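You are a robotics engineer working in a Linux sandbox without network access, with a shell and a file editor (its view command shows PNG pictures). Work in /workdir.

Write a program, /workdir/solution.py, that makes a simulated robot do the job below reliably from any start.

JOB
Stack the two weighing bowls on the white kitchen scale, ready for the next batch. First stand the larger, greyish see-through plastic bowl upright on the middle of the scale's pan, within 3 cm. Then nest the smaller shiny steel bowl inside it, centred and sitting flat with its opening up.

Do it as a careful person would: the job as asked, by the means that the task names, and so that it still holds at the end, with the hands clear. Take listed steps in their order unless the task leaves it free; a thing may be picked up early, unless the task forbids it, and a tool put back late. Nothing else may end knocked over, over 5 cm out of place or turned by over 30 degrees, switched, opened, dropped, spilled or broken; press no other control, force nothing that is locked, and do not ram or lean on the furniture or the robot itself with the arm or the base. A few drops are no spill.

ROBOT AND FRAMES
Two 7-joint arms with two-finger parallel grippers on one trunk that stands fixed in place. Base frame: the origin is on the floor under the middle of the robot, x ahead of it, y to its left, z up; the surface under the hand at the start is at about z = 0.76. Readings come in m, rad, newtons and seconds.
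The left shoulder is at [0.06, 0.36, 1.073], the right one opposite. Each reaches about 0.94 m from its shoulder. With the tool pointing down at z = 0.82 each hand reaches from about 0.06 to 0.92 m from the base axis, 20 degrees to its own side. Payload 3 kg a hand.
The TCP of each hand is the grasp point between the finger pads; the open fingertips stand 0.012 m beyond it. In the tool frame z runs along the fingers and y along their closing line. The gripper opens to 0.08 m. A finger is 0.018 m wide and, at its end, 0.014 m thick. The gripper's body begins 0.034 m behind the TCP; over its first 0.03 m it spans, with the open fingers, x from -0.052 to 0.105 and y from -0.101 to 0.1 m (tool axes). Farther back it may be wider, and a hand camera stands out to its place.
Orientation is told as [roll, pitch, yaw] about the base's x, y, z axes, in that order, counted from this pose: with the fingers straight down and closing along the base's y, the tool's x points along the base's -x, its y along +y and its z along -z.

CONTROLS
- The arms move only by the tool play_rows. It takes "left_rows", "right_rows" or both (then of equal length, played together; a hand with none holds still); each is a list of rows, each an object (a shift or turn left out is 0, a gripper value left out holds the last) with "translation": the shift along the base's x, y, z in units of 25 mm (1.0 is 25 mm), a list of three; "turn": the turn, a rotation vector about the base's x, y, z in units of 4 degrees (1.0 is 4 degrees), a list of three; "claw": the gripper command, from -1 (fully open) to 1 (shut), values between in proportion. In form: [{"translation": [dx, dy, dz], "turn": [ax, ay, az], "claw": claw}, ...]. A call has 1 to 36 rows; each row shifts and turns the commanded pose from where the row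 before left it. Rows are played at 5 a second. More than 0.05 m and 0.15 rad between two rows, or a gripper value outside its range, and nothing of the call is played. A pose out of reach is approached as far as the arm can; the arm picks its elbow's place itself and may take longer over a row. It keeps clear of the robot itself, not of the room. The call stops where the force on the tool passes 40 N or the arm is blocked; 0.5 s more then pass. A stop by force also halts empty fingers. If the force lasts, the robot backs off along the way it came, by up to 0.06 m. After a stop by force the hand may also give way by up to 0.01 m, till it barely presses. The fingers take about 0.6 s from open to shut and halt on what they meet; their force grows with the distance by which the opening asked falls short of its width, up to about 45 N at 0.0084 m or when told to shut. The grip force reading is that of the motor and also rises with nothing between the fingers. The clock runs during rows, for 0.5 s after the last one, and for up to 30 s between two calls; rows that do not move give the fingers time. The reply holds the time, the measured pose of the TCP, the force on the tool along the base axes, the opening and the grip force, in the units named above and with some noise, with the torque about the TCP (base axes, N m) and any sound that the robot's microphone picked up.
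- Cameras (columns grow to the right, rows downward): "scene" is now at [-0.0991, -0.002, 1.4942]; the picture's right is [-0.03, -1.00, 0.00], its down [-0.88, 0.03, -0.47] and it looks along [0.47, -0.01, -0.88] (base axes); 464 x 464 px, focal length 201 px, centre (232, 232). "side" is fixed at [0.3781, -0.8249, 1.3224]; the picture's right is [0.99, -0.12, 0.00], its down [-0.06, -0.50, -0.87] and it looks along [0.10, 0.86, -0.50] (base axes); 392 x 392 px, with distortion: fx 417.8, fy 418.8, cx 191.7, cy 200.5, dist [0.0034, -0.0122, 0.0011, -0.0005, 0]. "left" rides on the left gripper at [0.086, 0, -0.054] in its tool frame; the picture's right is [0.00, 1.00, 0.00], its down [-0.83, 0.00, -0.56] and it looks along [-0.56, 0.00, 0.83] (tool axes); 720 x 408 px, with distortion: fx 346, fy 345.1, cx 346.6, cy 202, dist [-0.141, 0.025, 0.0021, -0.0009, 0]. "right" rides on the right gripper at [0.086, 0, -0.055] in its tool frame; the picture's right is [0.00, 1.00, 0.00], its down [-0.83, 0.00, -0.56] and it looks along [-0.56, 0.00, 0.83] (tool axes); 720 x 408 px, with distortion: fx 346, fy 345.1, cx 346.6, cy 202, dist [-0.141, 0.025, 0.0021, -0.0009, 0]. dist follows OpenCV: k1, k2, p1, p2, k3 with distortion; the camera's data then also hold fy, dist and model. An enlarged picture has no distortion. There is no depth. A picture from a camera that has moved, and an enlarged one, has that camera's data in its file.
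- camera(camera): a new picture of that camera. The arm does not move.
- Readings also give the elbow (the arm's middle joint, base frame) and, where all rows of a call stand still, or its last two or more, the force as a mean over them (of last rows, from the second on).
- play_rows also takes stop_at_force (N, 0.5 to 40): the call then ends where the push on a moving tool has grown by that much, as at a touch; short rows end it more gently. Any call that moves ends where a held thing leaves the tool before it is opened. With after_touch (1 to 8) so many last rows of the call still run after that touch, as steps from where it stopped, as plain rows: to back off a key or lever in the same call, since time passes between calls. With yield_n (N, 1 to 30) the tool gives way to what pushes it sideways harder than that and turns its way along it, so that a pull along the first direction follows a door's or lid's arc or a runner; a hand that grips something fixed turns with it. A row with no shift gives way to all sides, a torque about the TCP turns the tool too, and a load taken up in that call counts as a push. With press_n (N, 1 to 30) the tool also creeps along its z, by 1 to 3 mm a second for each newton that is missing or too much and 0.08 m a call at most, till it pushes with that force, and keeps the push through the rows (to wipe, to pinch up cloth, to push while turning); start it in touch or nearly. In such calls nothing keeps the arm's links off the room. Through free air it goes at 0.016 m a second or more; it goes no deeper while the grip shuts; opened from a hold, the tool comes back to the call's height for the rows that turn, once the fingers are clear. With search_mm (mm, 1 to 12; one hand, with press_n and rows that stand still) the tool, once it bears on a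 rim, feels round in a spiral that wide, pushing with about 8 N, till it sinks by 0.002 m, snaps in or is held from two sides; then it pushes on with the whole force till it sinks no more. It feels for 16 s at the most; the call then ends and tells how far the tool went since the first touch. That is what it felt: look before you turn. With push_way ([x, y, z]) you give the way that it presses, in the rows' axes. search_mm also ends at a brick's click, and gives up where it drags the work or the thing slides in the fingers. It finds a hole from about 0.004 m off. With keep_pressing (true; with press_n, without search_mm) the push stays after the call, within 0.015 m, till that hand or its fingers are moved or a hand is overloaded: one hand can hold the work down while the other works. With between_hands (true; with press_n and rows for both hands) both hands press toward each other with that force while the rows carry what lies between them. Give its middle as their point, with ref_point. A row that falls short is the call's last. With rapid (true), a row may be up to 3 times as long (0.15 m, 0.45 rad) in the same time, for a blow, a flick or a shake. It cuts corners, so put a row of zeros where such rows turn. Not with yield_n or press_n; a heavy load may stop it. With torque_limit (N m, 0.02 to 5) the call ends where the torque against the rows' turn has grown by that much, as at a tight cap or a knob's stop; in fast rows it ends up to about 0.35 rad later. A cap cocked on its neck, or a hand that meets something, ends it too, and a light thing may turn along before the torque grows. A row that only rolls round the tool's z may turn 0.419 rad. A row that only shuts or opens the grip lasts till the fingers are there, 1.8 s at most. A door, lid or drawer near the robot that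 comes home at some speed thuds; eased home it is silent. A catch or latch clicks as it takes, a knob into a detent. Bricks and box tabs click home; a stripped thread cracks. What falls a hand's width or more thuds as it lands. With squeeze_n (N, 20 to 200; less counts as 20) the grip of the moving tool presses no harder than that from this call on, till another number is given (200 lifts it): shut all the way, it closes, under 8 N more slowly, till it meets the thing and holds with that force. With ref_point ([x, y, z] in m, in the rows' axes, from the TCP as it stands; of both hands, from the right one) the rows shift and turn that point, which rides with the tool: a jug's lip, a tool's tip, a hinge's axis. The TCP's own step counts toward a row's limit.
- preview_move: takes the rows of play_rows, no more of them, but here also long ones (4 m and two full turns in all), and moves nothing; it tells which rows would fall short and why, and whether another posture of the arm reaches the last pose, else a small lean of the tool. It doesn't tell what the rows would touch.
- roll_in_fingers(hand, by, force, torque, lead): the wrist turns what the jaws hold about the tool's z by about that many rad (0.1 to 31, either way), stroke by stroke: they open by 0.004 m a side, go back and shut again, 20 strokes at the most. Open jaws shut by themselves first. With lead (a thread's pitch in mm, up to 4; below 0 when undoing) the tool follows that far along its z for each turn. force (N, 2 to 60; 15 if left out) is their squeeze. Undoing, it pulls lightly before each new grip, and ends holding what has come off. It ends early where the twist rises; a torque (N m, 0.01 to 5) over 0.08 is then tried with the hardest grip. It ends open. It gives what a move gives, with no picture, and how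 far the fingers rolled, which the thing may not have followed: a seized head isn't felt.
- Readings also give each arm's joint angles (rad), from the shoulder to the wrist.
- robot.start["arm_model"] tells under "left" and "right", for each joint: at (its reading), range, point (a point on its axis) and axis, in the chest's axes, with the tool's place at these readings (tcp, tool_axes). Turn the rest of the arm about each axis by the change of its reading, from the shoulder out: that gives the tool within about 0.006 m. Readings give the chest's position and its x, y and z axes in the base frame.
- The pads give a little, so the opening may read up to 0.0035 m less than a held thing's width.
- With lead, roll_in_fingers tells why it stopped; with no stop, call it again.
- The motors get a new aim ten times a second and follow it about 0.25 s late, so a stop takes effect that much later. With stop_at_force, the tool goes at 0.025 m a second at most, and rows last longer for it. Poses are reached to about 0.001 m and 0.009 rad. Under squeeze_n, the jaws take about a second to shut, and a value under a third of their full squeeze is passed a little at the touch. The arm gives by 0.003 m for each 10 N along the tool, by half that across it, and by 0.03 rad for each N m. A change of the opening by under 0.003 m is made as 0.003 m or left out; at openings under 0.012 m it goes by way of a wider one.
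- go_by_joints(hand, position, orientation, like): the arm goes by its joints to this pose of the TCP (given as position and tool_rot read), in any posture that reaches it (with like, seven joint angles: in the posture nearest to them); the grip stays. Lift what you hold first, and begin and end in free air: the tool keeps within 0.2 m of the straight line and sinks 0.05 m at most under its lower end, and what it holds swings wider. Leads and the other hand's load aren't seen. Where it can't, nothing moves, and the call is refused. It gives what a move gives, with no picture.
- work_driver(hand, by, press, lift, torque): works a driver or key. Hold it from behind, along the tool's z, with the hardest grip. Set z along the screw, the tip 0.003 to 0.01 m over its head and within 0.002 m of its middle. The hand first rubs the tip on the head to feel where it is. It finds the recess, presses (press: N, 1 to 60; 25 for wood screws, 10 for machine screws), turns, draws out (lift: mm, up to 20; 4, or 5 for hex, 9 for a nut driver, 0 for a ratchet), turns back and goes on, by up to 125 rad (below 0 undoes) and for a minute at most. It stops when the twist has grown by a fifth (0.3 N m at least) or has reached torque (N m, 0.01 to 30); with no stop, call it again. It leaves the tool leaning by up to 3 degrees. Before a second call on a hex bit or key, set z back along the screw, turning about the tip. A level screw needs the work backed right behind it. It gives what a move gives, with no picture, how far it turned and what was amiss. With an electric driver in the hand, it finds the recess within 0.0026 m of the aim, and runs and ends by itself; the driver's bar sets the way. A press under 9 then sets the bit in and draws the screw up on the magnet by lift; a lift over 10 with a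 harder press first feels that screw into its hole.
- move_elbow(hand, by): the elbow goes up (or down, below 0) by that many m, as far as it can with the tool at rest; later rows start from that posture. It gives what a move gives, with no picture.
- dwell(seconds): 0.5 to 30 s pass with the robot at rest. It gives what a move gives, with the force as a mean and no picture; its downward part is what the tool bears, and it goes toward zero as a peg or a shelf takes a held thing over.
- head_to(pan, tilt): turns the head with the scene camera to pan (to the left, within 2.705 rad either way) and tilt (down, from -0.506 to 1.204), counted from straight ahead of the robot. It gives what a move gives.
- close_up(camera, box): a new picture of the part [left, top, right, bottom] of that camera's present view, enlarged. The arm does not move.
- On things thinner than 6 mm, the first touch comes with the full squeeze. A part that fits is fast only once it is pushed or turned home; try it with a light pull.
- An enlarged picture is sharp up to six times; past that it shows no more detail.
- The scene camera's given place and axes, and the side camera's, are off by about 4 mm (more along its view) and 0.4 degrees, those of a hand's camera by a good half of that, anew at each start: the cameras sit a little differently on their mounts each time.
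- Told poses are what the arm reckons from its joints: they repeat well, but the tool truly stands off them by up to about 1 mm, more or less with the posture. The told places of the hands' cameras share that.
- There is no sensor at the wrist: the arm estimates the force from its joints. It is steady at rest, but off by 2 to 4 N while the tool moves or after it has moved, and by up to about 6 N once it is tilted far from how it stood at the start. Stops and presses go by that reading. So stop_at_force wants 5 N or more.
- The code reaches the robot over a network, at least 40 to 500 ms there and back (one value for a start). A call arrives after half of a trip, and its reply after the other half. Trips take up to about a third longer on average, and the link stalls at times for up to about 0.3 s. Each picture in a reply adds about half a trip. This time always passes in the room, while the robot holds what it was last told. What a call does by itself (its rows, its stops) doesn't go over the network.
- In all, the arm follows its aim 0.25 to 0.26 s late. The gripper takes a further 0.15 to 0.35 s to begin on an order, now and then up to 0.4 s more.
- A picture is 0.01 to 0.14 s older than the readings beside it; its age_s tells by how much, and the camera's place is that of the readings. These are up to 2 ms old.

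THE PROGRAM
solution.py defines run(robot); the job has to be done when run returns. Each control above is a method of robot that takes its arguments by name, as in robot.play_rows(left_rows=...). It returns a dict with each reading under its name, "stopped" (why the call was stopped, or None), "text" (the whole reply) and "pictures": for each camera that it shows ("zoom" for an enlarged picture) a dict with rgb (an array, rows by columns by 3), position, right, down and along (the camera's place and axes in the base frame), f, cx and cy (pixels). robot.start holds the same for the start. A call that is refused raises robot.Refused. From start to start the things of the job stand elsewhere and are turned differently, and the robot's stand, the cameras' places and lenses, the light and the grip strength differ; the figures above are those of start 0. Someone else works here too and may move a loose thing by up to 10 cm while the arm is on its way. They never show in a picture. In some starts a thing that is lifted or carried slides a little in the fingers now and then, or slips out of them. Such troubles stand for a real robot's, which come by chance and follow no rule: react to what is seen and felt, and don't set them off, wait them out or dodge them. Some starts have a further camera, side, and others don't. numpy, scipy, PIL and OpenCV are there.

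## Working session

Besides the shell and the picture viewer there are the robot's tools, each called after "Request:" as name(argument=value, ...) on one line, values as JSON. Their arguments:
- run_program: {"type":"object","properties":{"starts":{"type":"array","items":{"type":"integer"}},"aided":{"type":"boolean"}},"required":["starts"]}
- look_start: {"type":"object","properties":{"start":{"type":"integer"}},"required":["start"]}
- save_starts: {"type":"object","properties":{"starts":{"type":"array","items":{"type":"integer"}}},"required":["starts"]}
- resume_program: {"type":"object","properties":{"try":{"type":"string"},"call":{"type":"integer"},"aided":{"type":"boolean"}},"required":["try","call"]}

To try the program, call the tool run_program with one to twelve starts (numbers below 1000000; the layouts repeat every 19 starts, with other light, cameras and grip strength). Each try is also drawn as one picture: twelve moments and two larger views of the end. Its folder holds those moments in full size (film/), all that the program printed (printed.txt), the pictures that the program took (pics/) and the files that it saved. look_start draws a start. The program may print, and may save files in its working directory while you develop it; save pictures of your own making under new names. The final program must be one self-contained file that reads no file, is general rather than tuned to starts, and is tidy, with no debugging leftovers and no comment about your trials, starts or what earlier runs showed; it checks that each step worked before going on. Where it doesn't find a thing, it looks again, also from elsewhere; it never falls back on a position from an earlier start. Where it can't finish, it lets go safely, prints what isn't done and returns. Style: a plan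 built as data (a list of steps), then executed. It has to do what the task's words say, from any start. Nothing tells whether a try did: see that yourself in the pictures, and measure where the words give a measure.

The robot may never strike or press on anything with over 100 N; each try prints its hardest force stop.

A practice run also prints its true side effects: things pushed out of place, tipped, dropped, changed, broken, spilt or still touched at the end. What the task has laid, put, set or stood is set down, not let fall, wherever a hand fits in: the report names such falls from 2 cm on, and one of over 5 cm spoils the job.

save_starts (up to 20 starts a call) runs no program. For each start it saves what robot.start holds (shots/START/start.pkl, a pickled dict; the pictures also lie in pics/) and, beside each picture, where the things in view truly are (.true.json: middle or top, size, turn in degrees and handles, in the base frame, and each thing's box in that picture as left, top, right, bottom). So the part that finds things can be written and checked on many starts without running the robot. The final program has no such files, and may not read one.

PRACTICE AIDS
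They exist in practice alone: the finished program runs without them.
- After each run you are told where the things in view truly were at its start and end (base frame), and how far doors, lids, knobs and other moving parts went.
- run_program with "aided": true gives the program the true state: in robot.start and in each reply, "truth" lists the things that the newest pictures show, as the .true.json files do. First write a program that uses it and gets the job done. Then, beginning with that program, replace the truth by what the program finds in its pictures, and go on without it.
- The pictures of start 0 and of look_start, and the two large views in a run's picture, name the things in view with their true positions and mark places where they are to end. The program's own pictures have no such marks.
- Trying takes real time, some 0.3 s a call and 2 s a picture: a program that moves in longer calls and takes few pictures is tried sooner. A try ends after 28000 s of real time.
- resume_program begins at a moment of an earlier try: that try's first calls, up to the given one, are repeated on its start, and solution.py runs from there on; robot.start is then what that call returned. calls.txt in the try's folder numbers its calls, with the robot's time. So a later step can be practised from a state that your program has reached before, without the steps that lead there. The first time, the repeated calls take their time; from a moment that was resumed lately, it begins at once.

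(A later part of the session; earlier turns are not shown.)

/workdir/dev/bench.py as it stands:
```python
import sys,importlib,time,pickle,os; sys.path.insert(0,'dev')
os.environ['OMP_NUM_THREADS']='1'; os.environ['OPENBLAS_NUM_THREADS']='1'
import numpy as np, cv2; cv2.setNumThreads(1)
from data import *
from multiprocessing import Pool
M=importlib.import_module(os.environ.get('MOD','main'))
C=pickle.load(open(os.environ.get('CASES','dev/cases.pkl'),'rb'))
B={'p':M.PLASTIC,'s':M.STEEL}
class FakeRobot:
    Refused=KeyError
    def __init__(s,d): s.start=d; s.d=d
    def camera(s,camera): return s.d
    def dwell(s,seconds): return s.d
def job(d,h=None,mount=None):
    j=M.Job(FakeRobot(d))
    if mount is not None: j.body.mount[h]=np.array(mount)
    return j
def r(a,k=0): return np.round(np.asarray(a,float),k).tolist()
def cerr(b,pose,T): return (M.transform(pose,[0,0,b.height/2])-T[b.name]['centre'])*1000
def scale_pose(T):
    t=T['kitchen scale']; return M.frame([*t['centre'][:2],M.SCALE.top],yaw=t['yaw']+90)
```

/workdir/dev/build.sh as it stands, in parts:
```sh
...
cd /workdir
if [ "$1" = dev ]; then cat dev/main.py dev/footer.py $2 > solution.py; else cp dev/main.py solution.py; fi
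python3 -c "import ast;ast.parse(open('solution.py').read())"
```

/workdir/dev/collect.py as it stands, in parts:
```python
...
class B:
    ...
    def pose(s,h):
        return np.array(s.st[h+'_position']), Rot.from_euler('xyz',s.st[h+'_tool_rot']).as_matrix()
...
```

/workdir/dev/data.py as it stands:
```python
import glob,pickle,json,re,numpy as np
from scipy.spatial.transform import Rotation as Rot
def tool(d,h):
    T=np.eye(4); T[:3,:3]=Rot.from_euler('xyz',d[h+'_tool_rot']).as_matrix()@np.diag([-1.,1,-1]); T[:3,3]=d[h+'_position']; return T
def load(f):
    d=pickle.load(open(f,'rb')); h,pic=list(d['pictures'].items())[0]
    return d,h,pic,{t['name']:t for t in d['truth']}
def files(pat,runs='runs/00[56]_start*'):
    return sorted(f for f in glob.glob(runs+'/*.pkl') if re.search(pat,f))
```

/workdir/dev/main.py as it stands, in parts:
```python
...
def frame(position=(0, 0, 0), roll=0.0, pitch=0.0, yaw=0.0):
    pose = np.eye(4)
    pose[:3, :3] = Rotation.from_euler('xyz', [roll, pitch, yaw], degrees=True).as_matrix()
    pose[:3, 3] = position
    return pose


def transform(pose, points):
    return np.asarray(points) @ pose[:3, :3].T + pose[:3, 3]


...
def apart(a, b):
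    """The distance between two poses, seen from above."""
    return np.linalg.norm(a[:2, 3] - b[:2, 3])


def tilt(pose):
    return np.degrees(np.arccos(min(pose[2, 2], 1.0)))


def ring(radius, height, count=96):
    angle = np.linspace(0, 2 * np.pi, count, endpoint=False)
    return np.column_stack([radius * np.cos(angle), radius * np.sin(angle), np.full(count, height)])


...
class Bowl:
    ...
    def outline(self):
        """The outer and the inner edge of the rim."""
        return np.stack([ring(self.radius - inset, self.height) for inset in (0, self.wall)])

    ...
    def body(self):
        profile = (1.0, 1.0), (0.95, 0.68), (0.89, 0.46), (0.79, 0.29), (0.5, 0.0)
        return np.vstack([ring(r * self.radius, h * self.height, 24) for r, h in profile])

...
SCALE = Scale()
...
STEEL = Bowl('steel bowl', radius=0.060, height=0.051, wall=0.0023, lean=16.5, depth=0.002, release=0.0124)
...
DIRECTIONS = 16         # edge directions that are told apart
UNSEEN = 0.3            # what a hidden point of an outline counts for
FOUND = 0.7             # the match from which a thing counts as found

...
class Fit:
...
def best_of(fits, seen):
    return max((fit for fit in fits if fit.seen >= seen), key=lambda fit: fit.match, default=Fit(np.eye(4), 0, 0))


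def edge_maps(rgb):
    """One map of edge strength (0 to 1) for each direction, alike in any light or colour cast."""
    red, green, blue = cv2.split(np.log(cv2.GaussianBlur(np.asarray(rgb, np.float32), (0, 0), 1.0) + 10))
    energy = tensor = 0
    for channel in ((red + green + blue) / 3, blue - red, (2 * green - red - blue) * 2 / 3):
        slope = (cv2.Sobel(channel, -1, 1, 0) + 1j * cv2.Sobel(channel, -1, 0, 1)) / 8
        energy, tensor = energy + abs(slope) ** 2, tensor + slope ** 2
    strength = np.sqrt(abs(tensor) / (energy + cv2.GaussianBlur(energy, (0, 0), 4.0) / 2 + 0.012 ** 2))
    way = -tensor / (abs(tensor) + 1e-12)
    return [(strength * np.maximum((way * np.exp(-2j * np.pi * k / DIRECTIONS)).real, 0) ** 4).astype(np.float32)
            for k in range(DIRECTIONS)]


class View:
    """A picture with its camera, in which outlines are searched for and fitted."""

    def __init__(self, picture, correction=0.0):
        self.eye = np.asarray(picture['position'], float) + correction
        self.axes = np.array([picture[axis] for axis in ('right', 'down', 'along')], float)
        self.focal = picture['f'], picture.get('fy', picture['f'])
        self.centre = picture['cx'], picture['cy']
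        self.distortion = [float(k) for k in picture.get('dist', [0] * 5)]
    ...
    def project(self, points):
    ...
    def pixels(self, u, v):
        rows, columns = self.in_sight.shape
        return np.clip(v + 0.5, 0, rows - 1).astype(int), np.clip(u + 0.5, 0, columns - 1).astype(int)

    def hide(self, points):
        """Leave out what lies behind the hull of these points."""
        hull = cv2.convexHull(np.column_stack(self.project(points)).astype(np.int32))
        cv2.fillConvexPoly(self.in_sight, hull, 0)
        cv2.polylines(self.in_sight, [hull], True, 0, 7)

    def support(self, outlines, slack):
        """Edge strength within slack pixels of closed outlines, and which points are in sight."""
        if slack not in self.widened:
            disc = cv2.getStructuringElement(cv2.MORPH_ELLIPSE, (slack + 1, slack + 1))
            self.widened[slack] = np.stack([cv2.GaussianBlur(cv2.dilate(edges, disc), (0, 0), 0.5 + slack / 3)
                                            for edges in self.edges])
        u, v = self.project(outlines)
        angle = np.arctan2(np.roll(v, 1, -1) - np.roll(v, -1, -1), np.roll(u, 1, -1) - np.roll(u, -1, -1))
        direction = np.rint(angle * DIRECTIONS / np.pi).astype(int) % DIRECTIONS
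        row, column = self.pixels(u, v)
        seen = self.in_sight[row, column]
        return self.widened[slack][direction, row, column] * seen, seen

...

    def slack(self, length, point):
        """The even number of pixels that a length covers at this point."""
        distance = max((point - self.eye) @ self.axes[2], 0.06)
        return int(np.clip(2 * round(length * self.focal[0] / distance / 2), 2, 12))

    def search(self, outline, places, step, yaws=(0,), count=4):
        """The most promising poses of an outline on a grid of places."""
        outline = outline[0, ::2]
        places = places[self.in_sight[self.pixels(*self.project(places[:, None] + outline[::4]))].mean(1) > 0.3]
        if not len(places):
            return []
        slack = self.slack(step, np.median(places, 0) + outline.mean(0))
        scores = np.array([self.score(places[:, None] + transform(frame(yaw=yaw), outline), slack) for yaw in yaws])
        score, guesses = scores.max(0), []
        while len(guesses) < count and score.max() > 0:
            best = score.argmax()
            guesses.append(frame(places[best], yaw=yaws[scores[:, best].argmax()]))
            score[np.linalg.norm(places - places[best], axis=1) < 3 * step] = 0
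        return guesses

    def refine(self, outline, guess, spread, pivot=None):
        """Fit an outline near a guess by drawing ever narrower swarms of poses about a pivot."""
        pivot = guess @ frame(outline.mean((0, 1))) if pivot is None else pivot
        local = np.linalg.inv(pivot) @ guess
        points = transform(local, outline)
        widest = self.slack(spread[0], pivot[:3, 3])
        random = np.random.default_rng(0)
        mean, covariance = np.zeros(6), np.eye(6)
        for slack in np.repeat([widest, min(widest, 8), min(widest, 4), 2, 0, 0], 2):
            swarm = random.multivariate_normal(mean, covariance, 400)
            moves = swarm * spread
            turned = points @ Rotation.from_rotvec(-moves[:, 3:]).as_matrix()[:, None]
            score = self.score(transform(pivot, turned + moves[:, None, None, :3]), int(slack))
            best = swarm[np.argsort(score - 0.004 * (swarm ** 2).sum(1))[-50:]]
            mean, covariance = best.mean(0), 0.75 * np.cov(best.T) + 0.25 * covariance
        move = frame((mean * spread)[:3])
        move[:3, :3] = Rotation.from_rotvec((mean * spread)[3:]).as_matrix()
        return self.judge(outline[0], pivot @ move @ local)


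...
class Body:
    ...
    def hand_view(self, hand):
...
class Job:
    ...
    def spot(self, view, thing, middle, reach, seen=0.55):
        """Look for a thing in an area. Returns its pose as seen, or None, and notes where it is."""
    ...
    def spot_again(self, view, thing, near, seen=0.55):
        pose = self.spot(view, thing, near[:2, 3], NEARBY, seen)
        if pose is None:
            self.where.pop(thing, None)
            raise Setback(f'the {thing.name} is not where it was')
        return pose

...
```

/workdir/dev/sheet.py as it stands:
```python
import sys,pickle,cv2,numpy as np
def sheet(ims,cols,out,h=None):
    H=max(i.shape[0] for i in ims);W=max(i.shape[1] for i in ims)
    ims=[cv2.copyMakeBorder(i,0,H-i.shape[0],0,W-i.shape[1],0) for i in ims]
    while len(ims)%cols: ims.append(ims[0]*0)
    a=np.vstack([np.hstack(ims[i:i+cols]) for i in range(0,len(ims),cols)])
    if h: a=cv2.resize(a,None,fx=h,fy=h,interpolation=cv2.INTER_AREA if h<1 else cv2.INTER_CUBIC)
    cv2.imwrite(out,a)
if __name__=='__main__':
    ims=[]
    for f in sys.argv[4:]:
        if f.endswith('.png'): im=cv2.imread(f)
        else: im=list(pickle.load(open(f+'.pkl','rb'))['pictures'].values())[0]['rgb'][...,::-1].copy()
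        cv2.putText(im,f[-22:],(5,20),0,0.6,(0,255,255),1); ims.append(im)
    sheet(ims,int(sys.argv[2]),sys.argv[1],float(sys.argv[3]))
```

```bash
cd /workdir && cat > dev/t6.py <<'E'
from bench import *
rs=np.arange(.02,.052,.0005); zs=np.arange(-.002,.012,.0005)
def one(c):
    d,h,pic,T=load(c['f']); b=B[c['bowl']]; j=job(d); v=j.body.hand_view(h)
    cc=np.array(T[b.name]['centre'])
    fit=M.best_of([v.refine(b.outline,M.frame(cc-M.UP*b.height/2),s*M.STANDING) for s in (1,2)],0)
    if fit.match<.75: return c['bowl'],None
    O=np.array([M.transform(fit.pose,M.ring(r_,z)) for r_ in rs for z in zs])
    s,seen=v.support(O,0)
    return c['bowl'],(s.sum(1)/np.maximum(seen.sum(1),1)).reshape(len(rs),len(zs))
if __name__=='__main__':
    R=Pool(2).map(one,C['stand'])
    for b in 'ps':
        A=np.array([a for k,a in R if k==b and a is not None]); m=A.mean(0)
        for _ in range(4):
            i,k=np.unravel_index(m.argmax(),m.shape); print(b,len(A),rs[i].round(4),zs[k].round(4),m[i,k].round(2),np.percentile(A[:,i,k],[5,50,95]).round(2)); m[max(i-4,0):i+5,max(k-6,0):k+7]=0
E
time python3 dev/t6.py
```

```text
p 63 0.045 0.004 0.61 [0.5  0.62 0.72]
p 63 0.0445 0.0005 0.54 [0.41 0.52 0.66]
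p 63 0.0425 0.0065 0.44 [0.39 0.43 0.49]
p 63 0.047 -0.002 0.38 [0.3  0.38 0.44]
s 42 0.032 0.008 0.66 [0.51 0.62 0.8 ]
s 42 0.047 0.0115 0.38 [0.18 0.38 0.53]
s 42 0.034 0.0045 0.38 [0.25 0.38 0.5 ]
s 42 0.0295 0.0105 0.36 [0.27 0.36 0.44]
real	0m30.843s
user	0m44.002s
sys	0m2.392s
```

```bash
cd /workdir && cp dev/main.py dev/main_v1.py && python3 - <<'E'
s=open('dev/main.py').read()
old=s[s.index("    def support(self"):s.index("    def slack(self")]
new='''    def contrast(self, slack):
        """The edge maps, widened by slack pixels, less their mean nearby: clutter counts for nothing."""
        if slack not in self.widened:
            disc = cv2.getStructuringElement(cv2.MORPH_ELLIPSE, (slack + 1, slack + 1))
            maps = [cv2.GaussianBlur(cv2.dilate(edges, disc), (0, 0), 0.5 + slack / 3) for edges in self.edges]
            box = (int(BOX + BOXK * slack),) * 2
            self.widened[slack] = np.stack(maps), np.stack([wide - LAM * cv2.blur(wide, box) for wide in maps])
        return self.widened[slack]

    def support(self, outlines, slack, which=0):
        """Edge strength within slack pixels of closed outlines, and which points are in sight."""
        u, v = self.project(outlines)
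        angle = np.arctan2(np.roll(v, 1, -1) - np.roll(v, -1, -1), np.roll(u, 1, -1) - np.roll(u, -1, -1))
        direction = np.rint(angle * DIRECTIONS / np.pi).astype(int) % DIRECTIONS
        row, column = self.pixels(u, v)
        seen = self.in_sight[row, column]
        return self.contrast(slack)[which][direction, row, column] * seen, seen

    def score(self, outlines, slack):
        strength, seen = self.support(outlines, slack, 1)
        return (strength + UNSEEN * (1 - seen)).reshape(len(outlines), -1).mean(1)

    def judge(self, outline, pose):
        strength, seen = self.support(transform(pose, outline), 2)
        return Fit(pose, strength.sum() / max(seen.sum(), 1), seen.mean())

'''
s=s.replace(old,new)
s=s.replace("UNSEEN = 0.3 ","import os\nE=lambda k,v: float(os.environ.get(k,v))\nBOX,BOXK,LAM,PRIOR,FLOOR=E('BOX',15),E('BOXK',4),E('LAM',1),E('PRIOR',.004),E('FLOOR',0)\nUNSEEN = E('UNSEEN',0.05) ")
s=s.replace("score - 0.004 * (swarm","score - PRIOR * (swarm")
s=s.replace("return np.stack([ring(self.radius - inset, self.height) for inset in (0, self.wall)])","return np.stack([ring(self.radius - inset, self.height) for inset in (0, self.wall)] + ([ring(0.045, 0.004) if self.radius > .07 else ring(0.032, 0.008)] if FLOOR else []))")
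s=s.replace("score.max() > 0:","score.max() > -1:").replace("< 3 * step] = 0","< 3 * step] = -1")
open('dev/mx.py','w').write(s)
E
export MOD=mx SHOW=0 N=3; P='start(4|13|18|10|7)/'; for e in "FLOOR=0" "FLOOR=1" "FLOOR=0 PRIOR=.002" "FLOOR=1 PRIOR=.002"; do echo $e; env $e python3 dev/b_held.py "$P"; done; MOD=main python3 dev/b_held.py "$P"
```

```text
FLOOR=0
p n 123 bad 24 bad&accepted 17 good&rejected 0 err med/90/99 [1.3, 2.5, 4.6] tilt [0.4, 0.8, 1.3] match good [0.56, 0.6, 0.73, 0.79] bad [0.75, 0.74, 0.7, 0.69, 0.65, 0.63]
s n 108 bad 6 bad&accepted 1 good&rejected 0 err med/90/99 [1.4, 2.5, 3.3] tilt [0.6, 1.0, 1.3] match good [0.6, 0.66, 0.7, 0.78] bad [0.56, 0.54, 0.51, 0.47, 0.47, 0.42]
time 0.4807335102196896
FLOOR=1
p n 123 bad 6 bad&accepted 5 good&rejected 1 err med/90/99 [1.0, 1.7, 2.2] tilt [0.3, 0.8, 1.0] match good [0.47, 0.65, 0.74, 0.79] bad [0.63, 0.61, 0.61, 0.58, 0.56, 0.28]
s n 108 bad 5 bad&accepted 0 good&rejected 0 err med/90/99 [1.1, 2.0, 2.6] tilt [0.3, 0.7, 0.8] match good [0.56, 0.61, 0.67, 0.77] bad [0.54, 0.46, 0.38, 0.38, 0.36]
time 0.526141203843154
FLOOR=0 PRIOR=.002
p n 123 bad 16 bad&accepted 11 good&rejected 0 err med/90/99 [1.1, 2.0, 4.3] tilt [0.4, 0.8, 1.3] match good [0.59, 0.65, 0.74, 0.79] bad [0.75, 0.75, 0.75, 0.74, 0.64, 0.62]
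s n 108 bad 7 bad&accepted 2 good&rejected 0 err med/90/99 [1.4, 2.5, 3.5] tilt [0.6, 1.1, 1.2] match good [0.68, 0.69, 0.71, 0.79] bad [0.56, 0.55, 0.55, 0.54, 0.49, 0.42]
time 0.4564505500710888
FLOOR=1 PRIOR=.002
p n 123 bad 8 bad&accepted 7 good&rejected 1 err med/90/99 [1.0, 1.6, 2.6] tilt [0.3, 0.8, 1.0] match good [0.54, 0.71, 0.74, 0.79] bad [0.65, 0.64, 0.62, 0.6, 0.57, 0.57]
s n 108 bad 4 bad&accepted 0 good&rejected 0 err med/90/99 [1.1, 2.0, 2.3] tilt [0.3, 0.7, 0.8] match good [0.57, 0.63, 0.66, 0.77] bad [0.53, 0.47, 0.44, 0.41]
time 0.5010420770356149
p n 123 bad 21 bad&accepted 17 good&rejected 0 err med/90/99 [1.3, 3.0, 3.8] tilt [0.4, 0.8, 1.5] match good [0.58, 0.7, 0.75, 0.79] bad [0.73, 0.73, 0.64, 0.62, 0.62, 0.62]
s n 108 bad 0 bad&accepted 0 good&rejected 0 err med/90/99 [1.3, 2.4, 3.8] tilt [0.6, 1.0, 1.2] match good [0.69, 0.71, 0.76, 0.79] bad []
time 0.3927288406339043
```

```bash
cd /workdir && python3 - <<'E'
s=open('dev/mx.py').read()
old=s[s.index("    return [(strength * np.maximum"):s.index("class View")]
new='''    maps = []
    for angle in np.arange(DIRECTIONS) * np.pi / DIRECTIONS:
        edges = (strength * np.maximum((way * np.exp(-2j * angle)).real, 0) ** 4).astype(np.float32)
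        if LONG:
            x, y = np.meshgrid(np.arange(-10, 11), np.arange(-10, 11))
            turned = (x + 1j * y) * np.exp(-1j * angle)
            kernel = np.exp(-(turned.real / LONG) ** 2 / 2 - (turned.imag / 0.5) ** 2 / 2)
            edges = cv2.filter2D(edges, -1, kernel / kernel.sum())
        maps.append(edges)
    return maps


'''
s=s.replace(old,new)
s=s.replace("BOX,BOXK,","LONG,REP,POP,ELITE=E('LONG',0),int(E('REP',2)),int(E('POP',400)),int(E('ELITE',50))\nBOX,BOXK,")
s=s.replace("2, 0, 0], 2):","2, 0, 0], REP):").replace("covariance, 400)","covariance, POP)").replace("[-50:]","[-ELITE:]")
open('dev/mx.py','w').write(s)
E
export MOD=mx SHOW=0 N=3 FLOOR=1 PRIOR=.002; P='start(4|13|18|10|7)/'; for e in "BOX=61" "BOX=61 LONG=4" "BOX=61 LONG=4 REP=3 POP=600" "BOX=61 LONG=4 UNSEEN=0.15" "LAM=0 LONG=4 UNSEEN=0.4"; do echo $e; env $e python3 dev/b_held.py "$P"; done
```

```text
BOX=61
p n 123 bad 0 bad&accepted 0 good&rejected 0 err med/90/99 [0.9, 1.5, 2.3] tilt [0.3, 0.8, 0.9] match good [0.72, 0.73, 0.75, 0.79] bad []
s n 108 bad 2 bad&accepted 1 good&rejected 0 err med/90/99 [1.1, 1.9, 2.2] tilt [0.4, 0.7, 0.8] match good [0.64, 0.66, 0.68, 0.78] bad [0.62, 0.45]
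time 0.5127301577365759
BOX=61 LONG=4
p n 123 bad 1 bad&accepted 1 good&rejected 0 err med/90/99 [1.0, 1.5, 1.9] tilt [0.3, 0.7, 0.9] match good [0.65, 0.65, 0.68, 0.72] bad [0.6]
s n 108 bad 0 bad&accepted 0 good&rejected 0 err med/90/99 [1.1, 2.0, 2.5] tilt [0.4, 0.7, 0.8] match good [0.59, 0.6, 0.62, 0.72] bad []
time 0.7106040958718304
BOX=61 LONG=4 REP=3 POP=600
p n 123 bad 0 bad&accepted 0 good&rejected 0 err med/90/99 [1.0, 1.5, 2.0] tilt [0.3, 0.8, 0.9] match good [0.65, 0.66, 0.68, 0.72] bad []
s n 108 bad 0 bad&accepted 0 good&rejected 0 err med/90/99 [1.1, 1.8, 2.1] tilt [0.3, 0.7, 0.8] match good [0.61, 0.63, 0.66, 0.72] bad []
time 1.046254536806247
BOX=61 LONG=4 UNSEEN=0.15
p n 123 bad 2 bad&accepted 1 good&rejected 0 err med/90/99 [0.9, 1.5, 1.9] tilt [0.3, 0.7, 0.9] match good [0.64, 0.65, 0.68, 0.72] bad [0.6, 0.48]
s n 108 bad 2 bad&accepted 0 good&rejected 0 err med/90/99 [1.0, 2.0, 2.6] tilt [0.4, 0.7, 0.8] match good [0.59, 0.6, 0.62, 0.72] bad [0.46, 0.32]
time 0.8822708749151851
LAM=0 LONG=4 UNSEEN=0.4
p n 123 bad 0 bad&accepted 0 good&rejected 0 err med/90/99 [0.9, 1.5, 1.7] tilt [0.3, 0.7, 0.9] match good [0.64, 0.65, 0.68, 0.72] bad []
s n 108 bad 1 bad&accepted 0 good&rejected 0 err med/90/99 [1.2, 2.1, 2.6] tilt [0.4, 0.7, 0.8] match good [0.6, 0.61, 0.62, 0.72] bad [0.34]
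time 0.8274978363152706
```

```bash
cd /workdir && cat > dev/b_spot.py <<'E'
from bench import *
import functools
@functools.lru_cache(None)
def runtruth(run):
    fs=sorted(glob.glob(run+'/*.pkl')); Ts=[load(f)[3] for f in fs]; acc={}; out={}
    for T in Ts[::-1]: acc.update(T)
    for f,T in zip(fs,Ts): acc={**acc,**T}; out[f]=acc
    return out
def tpose(th,T):
    return scale_pose(T) if th is M.SCALE else M.frame(np.array(T[th.name]['centre'])-M.UP*th.height/2)
TH=(M.SCALE,M.PLASTIC,M.STEEL)
def logged(j,v,th,T,fn):
    fits=[]; rf=M.View.refine
    def spy(s,o,*a,**k):
        f=rf(s,o,*a,**k)
        if th is not M.SCALE or o is M.SCALE.outline: fits.append(f)
        return f
    M.View.refine=spy
    try: p=fn()
    except M.Setback: p=None
    M.View.refine=rf
    tp=tpose(th,T); off=np.array([0,0,0 if th is M.SCALE else th.height/2])
    er=lambda q: (M.transform(q,off)-M.transform(tp,off))*1000
    fits=[f for f in fits if f.seen>.4]
    tm=max([f.match for f in fits if np.linalg.norm(er(f.pose))<18],default=0); fm=max([f.match for f in fits if np.linalg.norm(er(f.pose))>=18],default=0)
    vis=v.judge(th.outline[0],tp).seen
    e=None if p is None else er(p)
    if p is not None and th is M.SCALE and p[:3,0]@tp[:3,0]<.99: e=e+99
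    return dict(th=th.name,e=e,tm=tm,fm=fm,vis=vis,tilt=None if p is None else M.tilt(p))
def one(a):
    kind,c=a; d,h,pic,_=load(c['f']); T=runtruth(os.path.dirname(c['f']))[c['f']]; rng=np.random.default_rng(sum(c['f'].encode())); j=job(d); out=[]; t0=time.time()
    true={th:tpose(th,T) for th in TH}
    if kind=='head':
        v=M.View(pic)
        for th in TH:
            out.append(logged(j,v,th,T,lambda: j.spot(v,th,*M.WORKSPACE))); j.where[th]=true[th]
    elif kind=='stand':
        b=B[c['bowl']]; j.where=dict(true); v=j.body.hand_view(h)
        out.append(logged(j,v,b,T,lambda: j.spot_again(v,b,M.frame([*rng.uniform(-.06,.06,2),0])@true[b],seen=.45)))
    else:
        j.where=dict(true); j.where[M.SCALE]=true[M.SCALE]@M.frame([*rng.uniform(-.012,.012,2),0],yaw=rng.uniform(-2,2)); v=j.body.hand_view(h)
        on=[b for b in TH[1:] if M.apart(true[b],true[M.SCALE])<.1]
        for b in on: del j.where[b]
        for b in on:
            out.append(logged(j,v,b,T,lambda: j.spot_again(v,b,true[b]))); j.where.setdefault(b,true[b])
        if on==[M.PLASTIC]:
            keep=j.where[M.STEEL]; o=logged(j,v,M.STEEL,T,lambda: j.spot_again(v,M.STEEL,true[M.PLASTIC])); o['th']='no steel'; o['vis']=0; out.append(o); j.where[M.STEEL]=keep
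        for b in on: v.hide(M.transform(j.where[b],b.body))
        out.append(logged(j,v,M.SCALE,T,lambda: j.spot_again(v,M.SCALE,j.where[M.SCALE],seen=.4)))
    return [dict(o,kind=kind,f=c['f'][5:-4],t=(time.time()-t0)/len(out)) for o in out]
if __name__=='__main__':
    cs=[(k,c) for k in sys.argv[1].split(',') for c in C[k] if re.search(sys.argv[2] if len(sys.argv)>2 else '.',c['f'])]
    R=sum(Pool(2).map(one,cs,3),[]); pickle.dump(R,open('/tmp/spot.pkl','wb'))
    for key in sorted({(o['kind'],o['th']) for o in R}):
        A=[o for o in R if (o['kind'],o['th'])==key]
        miss=[o for o in A if o['e'] is None and o['vis']>(.75 if key[0]=='head' else .42)]; wrong=[o for o in A if o['e'] is not None and np.linalg.norm(o['e'])>18]
        ok=[o for o in A if o['e'] is not None and np.linalg.norm(o['e'])<=18]
        tm=[o['tm'] for o in ok+miss]
        print(key,'n',len(A),'ok',len(ok),'miss',len(miss),'wrong',len(wrong),'true low',r(sorted(tm)[:5],2),'med',r(np.median(tm or [0]),2),'false high',r(sorted(o['fm'] for o in A)[::-1][:4],2),'tilted',sum(o['tilt']>1 for o in ok),'t %.1f'%np.mean([o['t'] for o in A]))
        for o in (miss+wrong)[:int(os.environ.get('SHOW',4))]: print('    ',o['f'],None if o['e'] is None else r(o['e']),'tm %.2f fm %.2f vis %.2f'%(o['tm'],o['fm'],o['vis']))
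E
export MOD=mx SHOW=3 FLOOR=1 PRIOR=.002 BOX=61; time python3 dev/b_spot.py head,stand,insp
```

```text
('head', 'plastic bowl') n 48 ok 40 miss 0 wrong 1 true low [0.71, 0.74, 0.74, 0.74, 0.75] med 0.77 false high [0.78, 0.75, 0.74, 0.73] tilted 0 t 1.1
     008_start7/16_find_x [16.0, 3.0, 9.0] tm 0.00 fm 0.78 vis 1.00
('head', 'scale') n 48 ok 34 miss 1 wrong 1 true low [0.68, 0.7, 0.7, 0.72, 0.73] med 0.77 false high [0.89, 0.66, 0.64, 0.63] tilted 0 t 1.1
     008_start18/105_find_x None tm 0.68 fm 0.59 vis 1.00
     008_start17/01_find_x [-16.0, 10.0, 5.0] tm 0.00 fm 0.89 vis 1.00
('head', 'steel bowl') n 48 ok 18 miss 0 wrong 2 true low [0.74, 0.75, 0.75, 0.76, 0.78] med 0.84 false high [0.82, 0.72, 0.71, 0.66] tilted 0 t 1.1
     008_start7/13_find_x [-21.0, -8.0, -1.0] tm 0.83 fm 0.71 vis 0.57
     008_start7/23_find_x [-21.0, -8.0, -0.0] tm 0.81 fm 0.72 vis 0.58
('insp', 'no steel') n 32 ok 0 miss 0 wrong 0 true low [] med 0.0 false high [0.7, 0.68, 0.68, 0.67] tilted 0 t 0.7
('insp', 'plastic bowl') n 50 ok 50 miss 0 wrong 0 true low [0.76, 0.77, 0.77, 0.77, 0.77] med 0.83 false high [0.48, 0.47, 0.47, 0.47] tilted 0 t 0.7
('insp', 'scale') n 72 ok 46 miss 0 wrong 0 true low [0.9, 0.9, 0.9, 0.9, 0.9] med 0.91 false high [0.69, 0.67, 0.65, 0.65] tilted 0 t 0.7
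('insp', 'steel bowl') n 18 ok 18 miss 0 wrong 0 true low [0.74, 0.75, 0.75, 0.75, 0.76] med 0.78 false high [0.62, 0.62, 0.61, 0.59] tilted 0 t 0.6
('stand', 'plastic bowl') n 63 ok 62 miss 0 wrong 1 true low [0.78, 0.78, 0.78, 0.78, 0.79] med 0.83 false high [0.79, 0.5, 0.5, 0.5] tilted 0 t 1.0
     006_start3/05_near_p [-4.0, -19.0, -4.0] tm 0.00 fm 0.79 vis 0.78
('stand', 'steel bowl') n 42 ok 42 miss 0 wrong 0 true low [0.78, 0.81, 0.82, 0.82, 0.82] med 0.83 false high [0.47, 0.45, 0.45, 0.45] tilted 0 t 1.1
real	3m19.029s
user	4m45.507s
sys	0m18.387s
```

```bash
cd /workdir && python3 - <<'E'
import pickle,numpy as np
R=pickle.load(open('/tmp/spot.pkl','rb'))
print([ (o['f'].split('/')[1][3:],round(o['vis'],2)) for o in R if o['kind']=='insp' and o['th']=='scale' and o['e'] is None])
print(sorted(round(o['vis'],2) for o in R if o['kind']=='insp' and o['th']=='scale' and o['e'] is not None)[:30])
for o in R:
    if o['kind']=='head' and (o['fm']>.64 or (o['e'] is not None and o['tm']<.75)): print(o['f'],o['th'],None if o['e'] is None else o['e'].round(),'%.2f %.2f v%.2f'%(o['tm'],o['fm'],o['vis']))
E
```

```text
[('check_p', np.float64(0.27)), ('check_s', np.float64(0.2)), ('check_p', np.float64(0.29)), ('check_s', np.float64(0.19)), ('check_p', np.float64(0.28)), ('check_s', np.float64(0.2)), ('check_p', np.float64(0.27)), ('check_s', np.float64(0.14)), ('check_p', np.float64(0.28)), ('check_s', np.float64(0.15)), ('check_p', np.float64(0.23)), ('check_s', np.float64(0.11)), ('check_p', np.float64(0.27)), ('check_s', np.float64(0.14)), ('check_p', np.float64(0.2)), ('check_s', np.float64(0.11)), ('check_p', np.float64(0.28)), ('check_s', np.float64(0.14)), ('check_p', np.float64(0.24)), ('check_s', np.float64(0.12)), ('check_p', np.float64(0.16)), ('check_s', np.float64(0.11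)), ('check_p', np.float64(0.29)), ('check_s', np.float64(0.12)), ('check_p', np.float64(0.28)), ('check_s', np.float64(0.12))]
[np.float64(0.47), np.float64(0.47), np.float64(0.47), np.float64(0.47), np.float64(0.48), np.float64(0.48), np.float64(0.48), np.float64(0.48), np.float64(0.48), np.float64(0.48), np.float64(0.48), np.float64(0.48), np.float64(0.48), np.float64(0.48), np.float64(0.48), np.float64(0.48), np.float64(0.48), np.float64(0.48), np.float64(0.49), np.float64(0.49), np.float64(0.5), np.float64(0.5), np.float64(0.5), np.float64(0.51), np.float64(1.0), np.float64(1.0), np.float64(1.0), np.float64(1.0), np.float64(1.0), np.float64(1.0)]
007_start4/01_find_x plastic bowl [1. 1. 1.] 0.86 0.64 v1.00
007_start4/02_find_x plastic bowl [2. 5. 3.] 0.86 0.65 v0.83
008_start1/01_find_x plastic bowl [ 0. -2.  7.] 0.87 0.67 v1.00
008_start1/02_find_x plastic bowl [ 4. -3.  6.] 0.87 0.67 v1.00
008_start1/15_find_x scale [-2. -0.  9.] 0.75 0.55 v1.00
008_start1/17_find_x scale [-3. -0.  9.] 0.75 0.57 v1.00
008_start1/21_find_x scale [-2. -0.  8.] 0.75 0.56 v1.00
008_start10/01_find_x plastic bowl [5. 7. 4.] 0.86 0.66 v1.00
008_start15/01_find_x plastic bowl [6. 2. 5.] 0.85 0.67 v1.00
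008_start16/01_find_x plastic bowl [5. 2. 2.] 0.87 0.64 v1.00
008_start16/01_find_x steel bowl None 0.00 0.66 v0.33
008_start16/13_find_x plastic bowl [6. 4. 1.] 0.75 0.66 v1.00
008_start16/15_find_x plastic bowl [6. 4. 1.] 0.74 0.68 v1.00
008_start16/17_find_x plastic bowl [6. 4. 1.] 0.75 0.67 v1.00
008_start16/19_find_x plastic bowl [6. 4. 0.] 0.74 0.54 v1.00
008_start16/21_find_x plastic bowl [6. 4. 1.] 0.74 0.54 v1.00
008_start16/23_find_x plastic bowl [6. 4. 1.] 0.75 0.54 v1.00
008_start17/01_find_x scale [-16.  10.   5.] 0.00 0.89 v1.00
008_start17/02_find_x plastic bowl [-8.  2. -1.] 0.86 0.64 v0.76
008_start18/102_find_x scale [-6. 11.  7.] 0.70 0.59 v1.00
008_start18/102_find_x plastic bowl [-0.  9.  5.] 0.75 0.52 v1.00
008_start18/102_find_x steel bowl [5. 7. 0.] 0.74 0.51 v1.00
008_start18/104_find_x scale [-5. 11.  2.] 0.73 0.59 v0.67
008_start18/104_find_x plastic bowl None 0.74 0.73 v0.43
008_start18/104_find_x steel bowl [-0.  7.  1.] 0.75 0.48 v0.68
008_start18/105_find_x plastic bowl [6. 7. 2.] 0.75 0.52 v1.00
008_start18/106_find_x scale [-5. 12.  1.] 0.73 0.60 v0.58
008_start18/106_find_x plastic bowl [-0.  9.  0.] 0.71 0.63 v0.59
008_start18/112_find_x scale [-7. 11.  7.] 0.70 0.58 v1.00
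008_start18/112_find_x plastic bowl [1. 8. 3.] 0.75 0.52 v1.00
008_start7/01_find_x scale [ 4.  9. 13.] 0.80 0.66 v1.00
008_start7/01_find_x plastic bowl [6. 5. 9.] 0.87 0.64 v1.00
008_start7/01_find_x steel bowl None 0.83 0.82 v0.57
008_start7/13_find_x scale [ 8.  8. 10.] 0.73 0.56 v1.00
008_start7/13_find_x plastic bowl [16.  3.  6.] 0.77 0.74 v1.00
008_start7/13_find_x steel bowl [-21.  -8.  -1.] 0.83 0.71 v0.57
008_start7/16_find_x scale [ 4.  7. 15.] 0.73 0.53 v1.00
008_start7/16_find_x plastic bowl [16.  3.  9.] 0.00 0.78 v1.00
008_start7/23_find_x scale [ 8.  7. 10.] 0.72 0.57 v1.00
008_start7/23_find_x plastic bowl [17.  3.  6.] 0.78 0.75 v1.00
008_start7/23_find_x steel bowl [-21.  -8.  -0.] 0.81 0.72 v0.58
```

```bash
cd /workdir && cat > dev/t7.py <<'E'
from bench import *
from b_spot import runtruth,tpose,TH
from sheet import sheet
def one(c):
    d,h,pic,_=load(c['f']); T=runtruth(os.path.dirname(c['f']))[c['f']]; true={th:tpose(th,T) for th in TH}
    if M.apart(true[M.PLASTIC],true[M.SCALE])>.1: return
    has=M.apart(true[M.STEEL],true[M.SCALE])<.1
    j=job(d); j.where=dict(true); v=j.body.hand_view(h) if h!='zoom' else M.View(pic)
    fits=[]; rf=M.View.refine
    def spy(s,o,*a,**k):
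        f=rf(s,o,*a,**k); fits.append(f); return f
    M.View.refine=spy; j.spot(v,M.STEEL,true[M.PLASTIC][:2,3],(.06,.06)); M.View.refine=rf
    if not fits: return
    f=M.best_of(fits,.5); im=pic['rgb'][...,::-1].copy()
    parts=[v.judge(o,f.pose).match for o in M.STEEL.outline]
    u,w=v.project(M.transform(f.pose,M.STEEL.outline[:,::3]).reshape(-1,3))
    for a,b in zip(u,w): cv2.circle(im,(int(a+.5),int(b+.5)),1,(0,0,255),-1)
    x,y=int(np.clip(u.mean()-110,0,im.shape[1]-220)),int(np.clip(w.mean()-110,0,im.shape[0]-220))
    return has,f.match,c['f'][5:],r(1000*(f.pose[:3,3]-true[M.PLASTIC][:3,3])),round(M.tilt(f.pose)),r(parts,2),im[y:y+220,x:x+220]
if __name__=='__main__':
    R=[x for x in Pool(2).map(one,C['insp']+C['head']) if x]
    no=sorted([x for x in R if not x[0]],key=lambda x:-x[1]); yes=sorted([x for x in R if x[0]],key=lambda x:x[1])
    for x in no[:10]+yes[:8]: print(x[0],'%.2f'%x[1],*x[2:6])
    sheet([x[6] for x in no[:10]+yes[:5]],5,'/tmp/s.png')
E
export MOD=mx FLOOR=1 PRIOR=.002 BOX=61; python3 dev/t7.py
```

```text
False 0.70 006_start14/11_check_p.pkl [-13.0, -35.0, 5.0] 14 [0.7, 0.66, 0.22]
False 0.68 006_start12/10_check_p.pkl [-11.0, -33.0, -5.0] 15 [0.68, 0.65, 0.22]
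False 0.68 006_start8/10_check_p.pkl [-16.0, -35.0, 1.0] 15 [0.68, 0.65, 0.2]
False 0.68 008_start15/08_inspect_p.pkl [-8.0, -17.0, -8.0] 19 [0.68, 0.64, 0.27]
False 0.68 006_start1/10_check_p.pkl [-14.0, -34.0, -1.0] 15 [0.68, 0.65, 0.25]
False 0.67 006_start5/10_check_p.pkl [-16.0, -36.0, -2.0] 14 [0.67, 0.64, 0.24]
False 0.67 008_start15/10_inspect_x.pkl [-7.0, -16.0, -8.0] 18 [0.67, 0.65, 0.26]
False 0.66 006_start10/10_check_p.pkl [-15.0, -32.0, -5.0] 14 [0.66, 0.62, 0.24]
False 0.66 007_start4/16_inspect_p.pkl [-8.0, -14.0, -6.0] 18 [0.66, 0.63, 0.29]
False 0.66 008_start13/41_inspect_x.pkl [-12.0, -15.0, -2.0] 16 [0.66, 0.65, 0.33]
True 0.74 008_start18/102_find_x.pkl [2.0, 8.0, 8.0] 2 [0.74, 0.71, 0.42]
True 0.74 008_start18/104_find_x.pkl [-2.0, 6.0, 8.0] 0 [0.74, 0.7, 0.39]
True 0.75 008_start10/17_inspect_x.pkl [-5.0, 6.0, 3.0] 1 [0.75, 0.8, 0.62]
True 0.75 006_start12/20_check_s.pkl [3.0, 4.0, 1.0] 1 [0.75, 0.79, 0.81]
True 0.75 006_start6/20_check_s.pkl [2.0, 1.0, 6.0] 1 [0.75, 0.79, 0.79]
True 0.75 008_start18/105_find_x.pkl [4.0, 6.0, 11.0] 1 [0.75, 0.72, 0.37]
True 0.75 006_start11/20_check_s.pkl [1.0, -0.0, 6.0] 0 [0.75, 0.77, 0.78]
True 0.76 006_start4/22_check_s.pkl [-4.0, 1.0, 11.0] 0 [0.76, 0.78, 0.82]
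```

View /tmp/s.png

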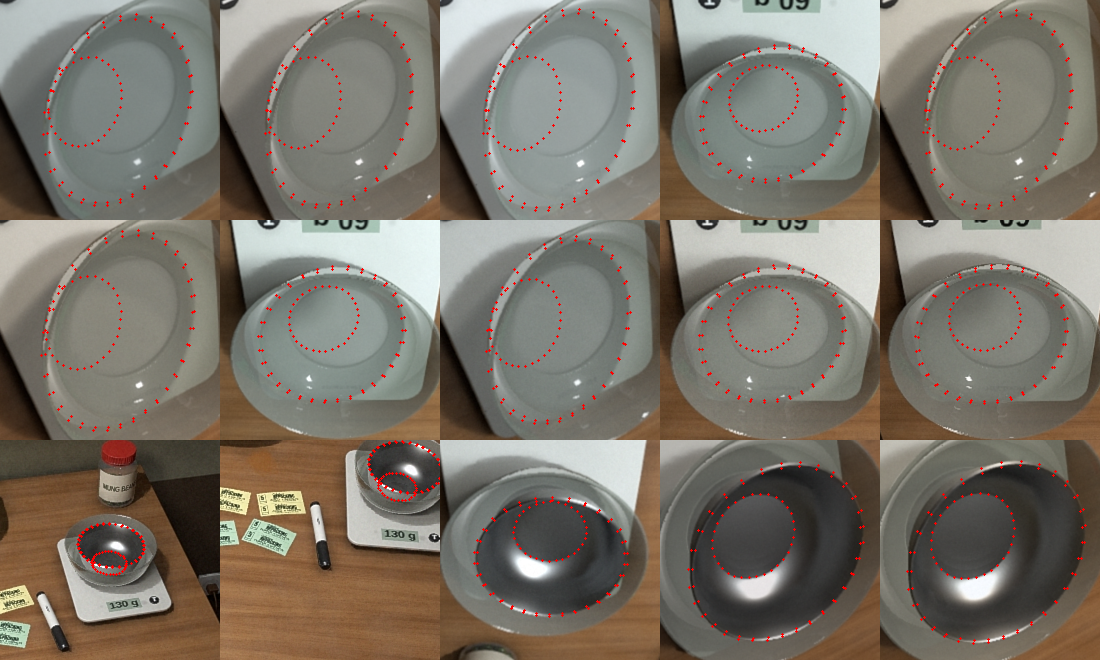

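```bash
cd /workdir && cat > dev/t8.py <<'E'
from bench import *
from b_spot import runtruth,tpose,TH
def gloss(v,pic,pose,b):
    g=np.log(cv2.GaussianBlur(pic['rgb'].astype(np.float32).mean(2),(0,0),1.0)+10)
    pts=np.vstack([M.ring(k*b.radius,b.height,48) for k in (.15,.3,.45,.6,.75,.85)])
    rc=v.pixels(*v.project(M.transform(pose,pts))); x=g[rc][v.in_sight[rc]>0]
    return (x.std(),np.subtract(*np.percentile(x,[90,10]))) if len(x)>140 else None
def one(c):
    d,h,pic,_=load(c['f']); T=runtruth(os.path.dirname(c['f']))[c['f']]; true={th:tpose(th,T) for th in TH}
    j=job(d); v=j.body.hand_view(h) if h!='zoom' else M.View.__new__(M.View)
    if h=='zoom': v=M.View(pic)
    out=[]
    out.append(('steel in' if M.apart(true[M.STEEL],true[M.SCALE])<.1 else 'steel',gloss(v,pic,true[M.STEEL],M.STEEL),c['f']))
    if M.apart(true[M.STEEL],true[M.PLASTIC])>.1: out.append(('empty on scale' if M.apart(true[M.PLASTIC],true[M.SCALE])<.1 else 'empty on table',gloss(v,pic,true[M.PLASTIC],M.STEEL),c['f']))
    return [o for o in out if o[1]]
if __name__=='__main__':
    R=sum(Pool(2).map(one,C['insp']+C['head']+C['stand']),[])
    for k in sorted({o[0] for o in R}):
        a=np.array([o[1] for o in R if o[0]==k]); print(k,len(a),'std',r(np.percentile(a[:,0],[0,5,50,95,100]),2),'range',r(np.percentile(a[:,1],[0,5,50,95,100]),2))
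    print(sorted((round(o[1][0],2),o[2][5:]) for o in R if o[0].startswith('steel'))[:5])
E
export MOD=mx FLOOR=1 PRIOR=.002 BOX=61; python3 dev/t8.py; sed -i "s/^FOUND = 0.7 /FOUND = E('FOUND',.7) /" dev/mx.py; SHOW=2 LONG=3 FOUND=0.63 python3 dev/b_spot.py head,stand,insp
```

```text
empty on scale 54 std [0.04, 0.05, 0.07, 0.16, 0.17] range [0.1, 0.1, 0.14, 0.26, 0.29]
empty on table 79 std [0.02, 0.05, 0.13, 0.2, 0.29] range [0.06, 0.12, 0.3, 0.48, 0.63]
steel 71 std [0.22, 0.27, 0.41, 0.46, 0.5] range [0.47, 0.6, 1.06, 1.31, 1.41]
steel in 23 std [0.34, 0.35, 0.41, 0.46, 0.48] range [0.76, 0.78, 1.0, 1.26, 1.28]
[(np.float32(0.22), '006_start14/04_hover_p.pkl'), (np.float32(0.23), '006_start5/04_hover_p.pkl'), (np.float32(0.24), '006_start11/04_hover_p.pkl'), (np.float32(0.27), '006_start3/04_hover_p.pkl'), (np.float32(0.27), '006_start9/05_near_p.pkl')]
('head', 'plastic bowl') n 48 ok 35 miss 5 wrong 1 true low [0.63, 0.63, 0.63, 0.63, 0.63] med 0.66 false high [0.8, 0.67, 0.66, 0.65] tilted 1 t 1.1
     008_start16/15_find_x None tm 0.63 fm 0.63 vis 1.00
     008_start16/17_find_x None tm 0.63 fm 0.44 vis 1.00
('head', 'scale') n 48 ok 0 miss 34 wrong 0 true low [0.0, 0.62, 0.62, 0.62, 0.63] med 0.68 false high [0.82, 0.6, 0.59, 0.56] tilted 0 t 1.1
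     007_start4/01_find_x None tm 0.82 fm 0.54 vis 1.00
     008_start1/01_find_x None tm 0.78 fm 0.56 vis 1.00
('head', 'steel bowl') n 48 ok 15 miss 3 wrong 1 true low [0.61, 0.62, 0.62, 0.64, 0.67] med 0.75 false high [0.75, 0.64, 0.62, 0.61] tilted 0 t 1.1
     008_start18/102_find_x None tm 0.61 fm 0.40 vis 1.00
     008_start18/105_find_x None tm 0.62 fm 0.61 vis 1.00
('insp', 'no steel') n 32 ok 0 miss 0 wrong 2 true low [] med 0.0 false high [0.64, 0.63, 0.61, 0.6] tilted 0 t 0.7
     006_start14/11_check_p [282.0, -659.0, 21.0] tm 0.00 fm 0.64 vis 0.00
     008_start10/10_inspect_p [168.0, -696.0, 71.0] tm 0.00 fm 0.63 vis 0.00
('insp', 'plastic bowl') n 50 ok 50 miss 0 wrong 0 true low [0.73, 0.73, 0.73, 0.73, 0.74] med 0.79 false high [0.42, 0.41, 0.41, 0.41] tilted 0 t 0.6
('insp', 'scale') n 72 ok 46 miss 0 wrong 0 true low [0.87, 0.87, 0.87, 0.87, 0.87] med 0.88 false high [0.64, 0.64, 0.63, 0.61] tilted 0 t 0.7
('insp', 'steel bowl') n 18 ok 18 miss 0 wrong 0 true low [0.7, 0.71, 0.71, 0.72, 0.72] med 0.73 false high [0.55, 0.54, 0.52, 0.52] tilted 0 t 0.5
('stand', 'plastic bowl') n 63 ok 62 miss 0 wrong 1 true low [0.73, 0.74, 0.74, 0.75, 0.75] med 0.8 false high [0.73, 0.44, 0.41, 0.4] tilted 0 t 1.0
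     006_start3/05_near_p [-4.0, -19.0, -5.0] tm 0.00 fm 0.73 vis 0.78
('stand', 'steel bowl') n 42 ok 42 miss 0 wrong 0 true low [0.76, 0.77, 0.77, 0.78, 0.78] med 0.81 false high [0.4, 0.39, 0.39, 0.38] tilted 0 t 1.0
```

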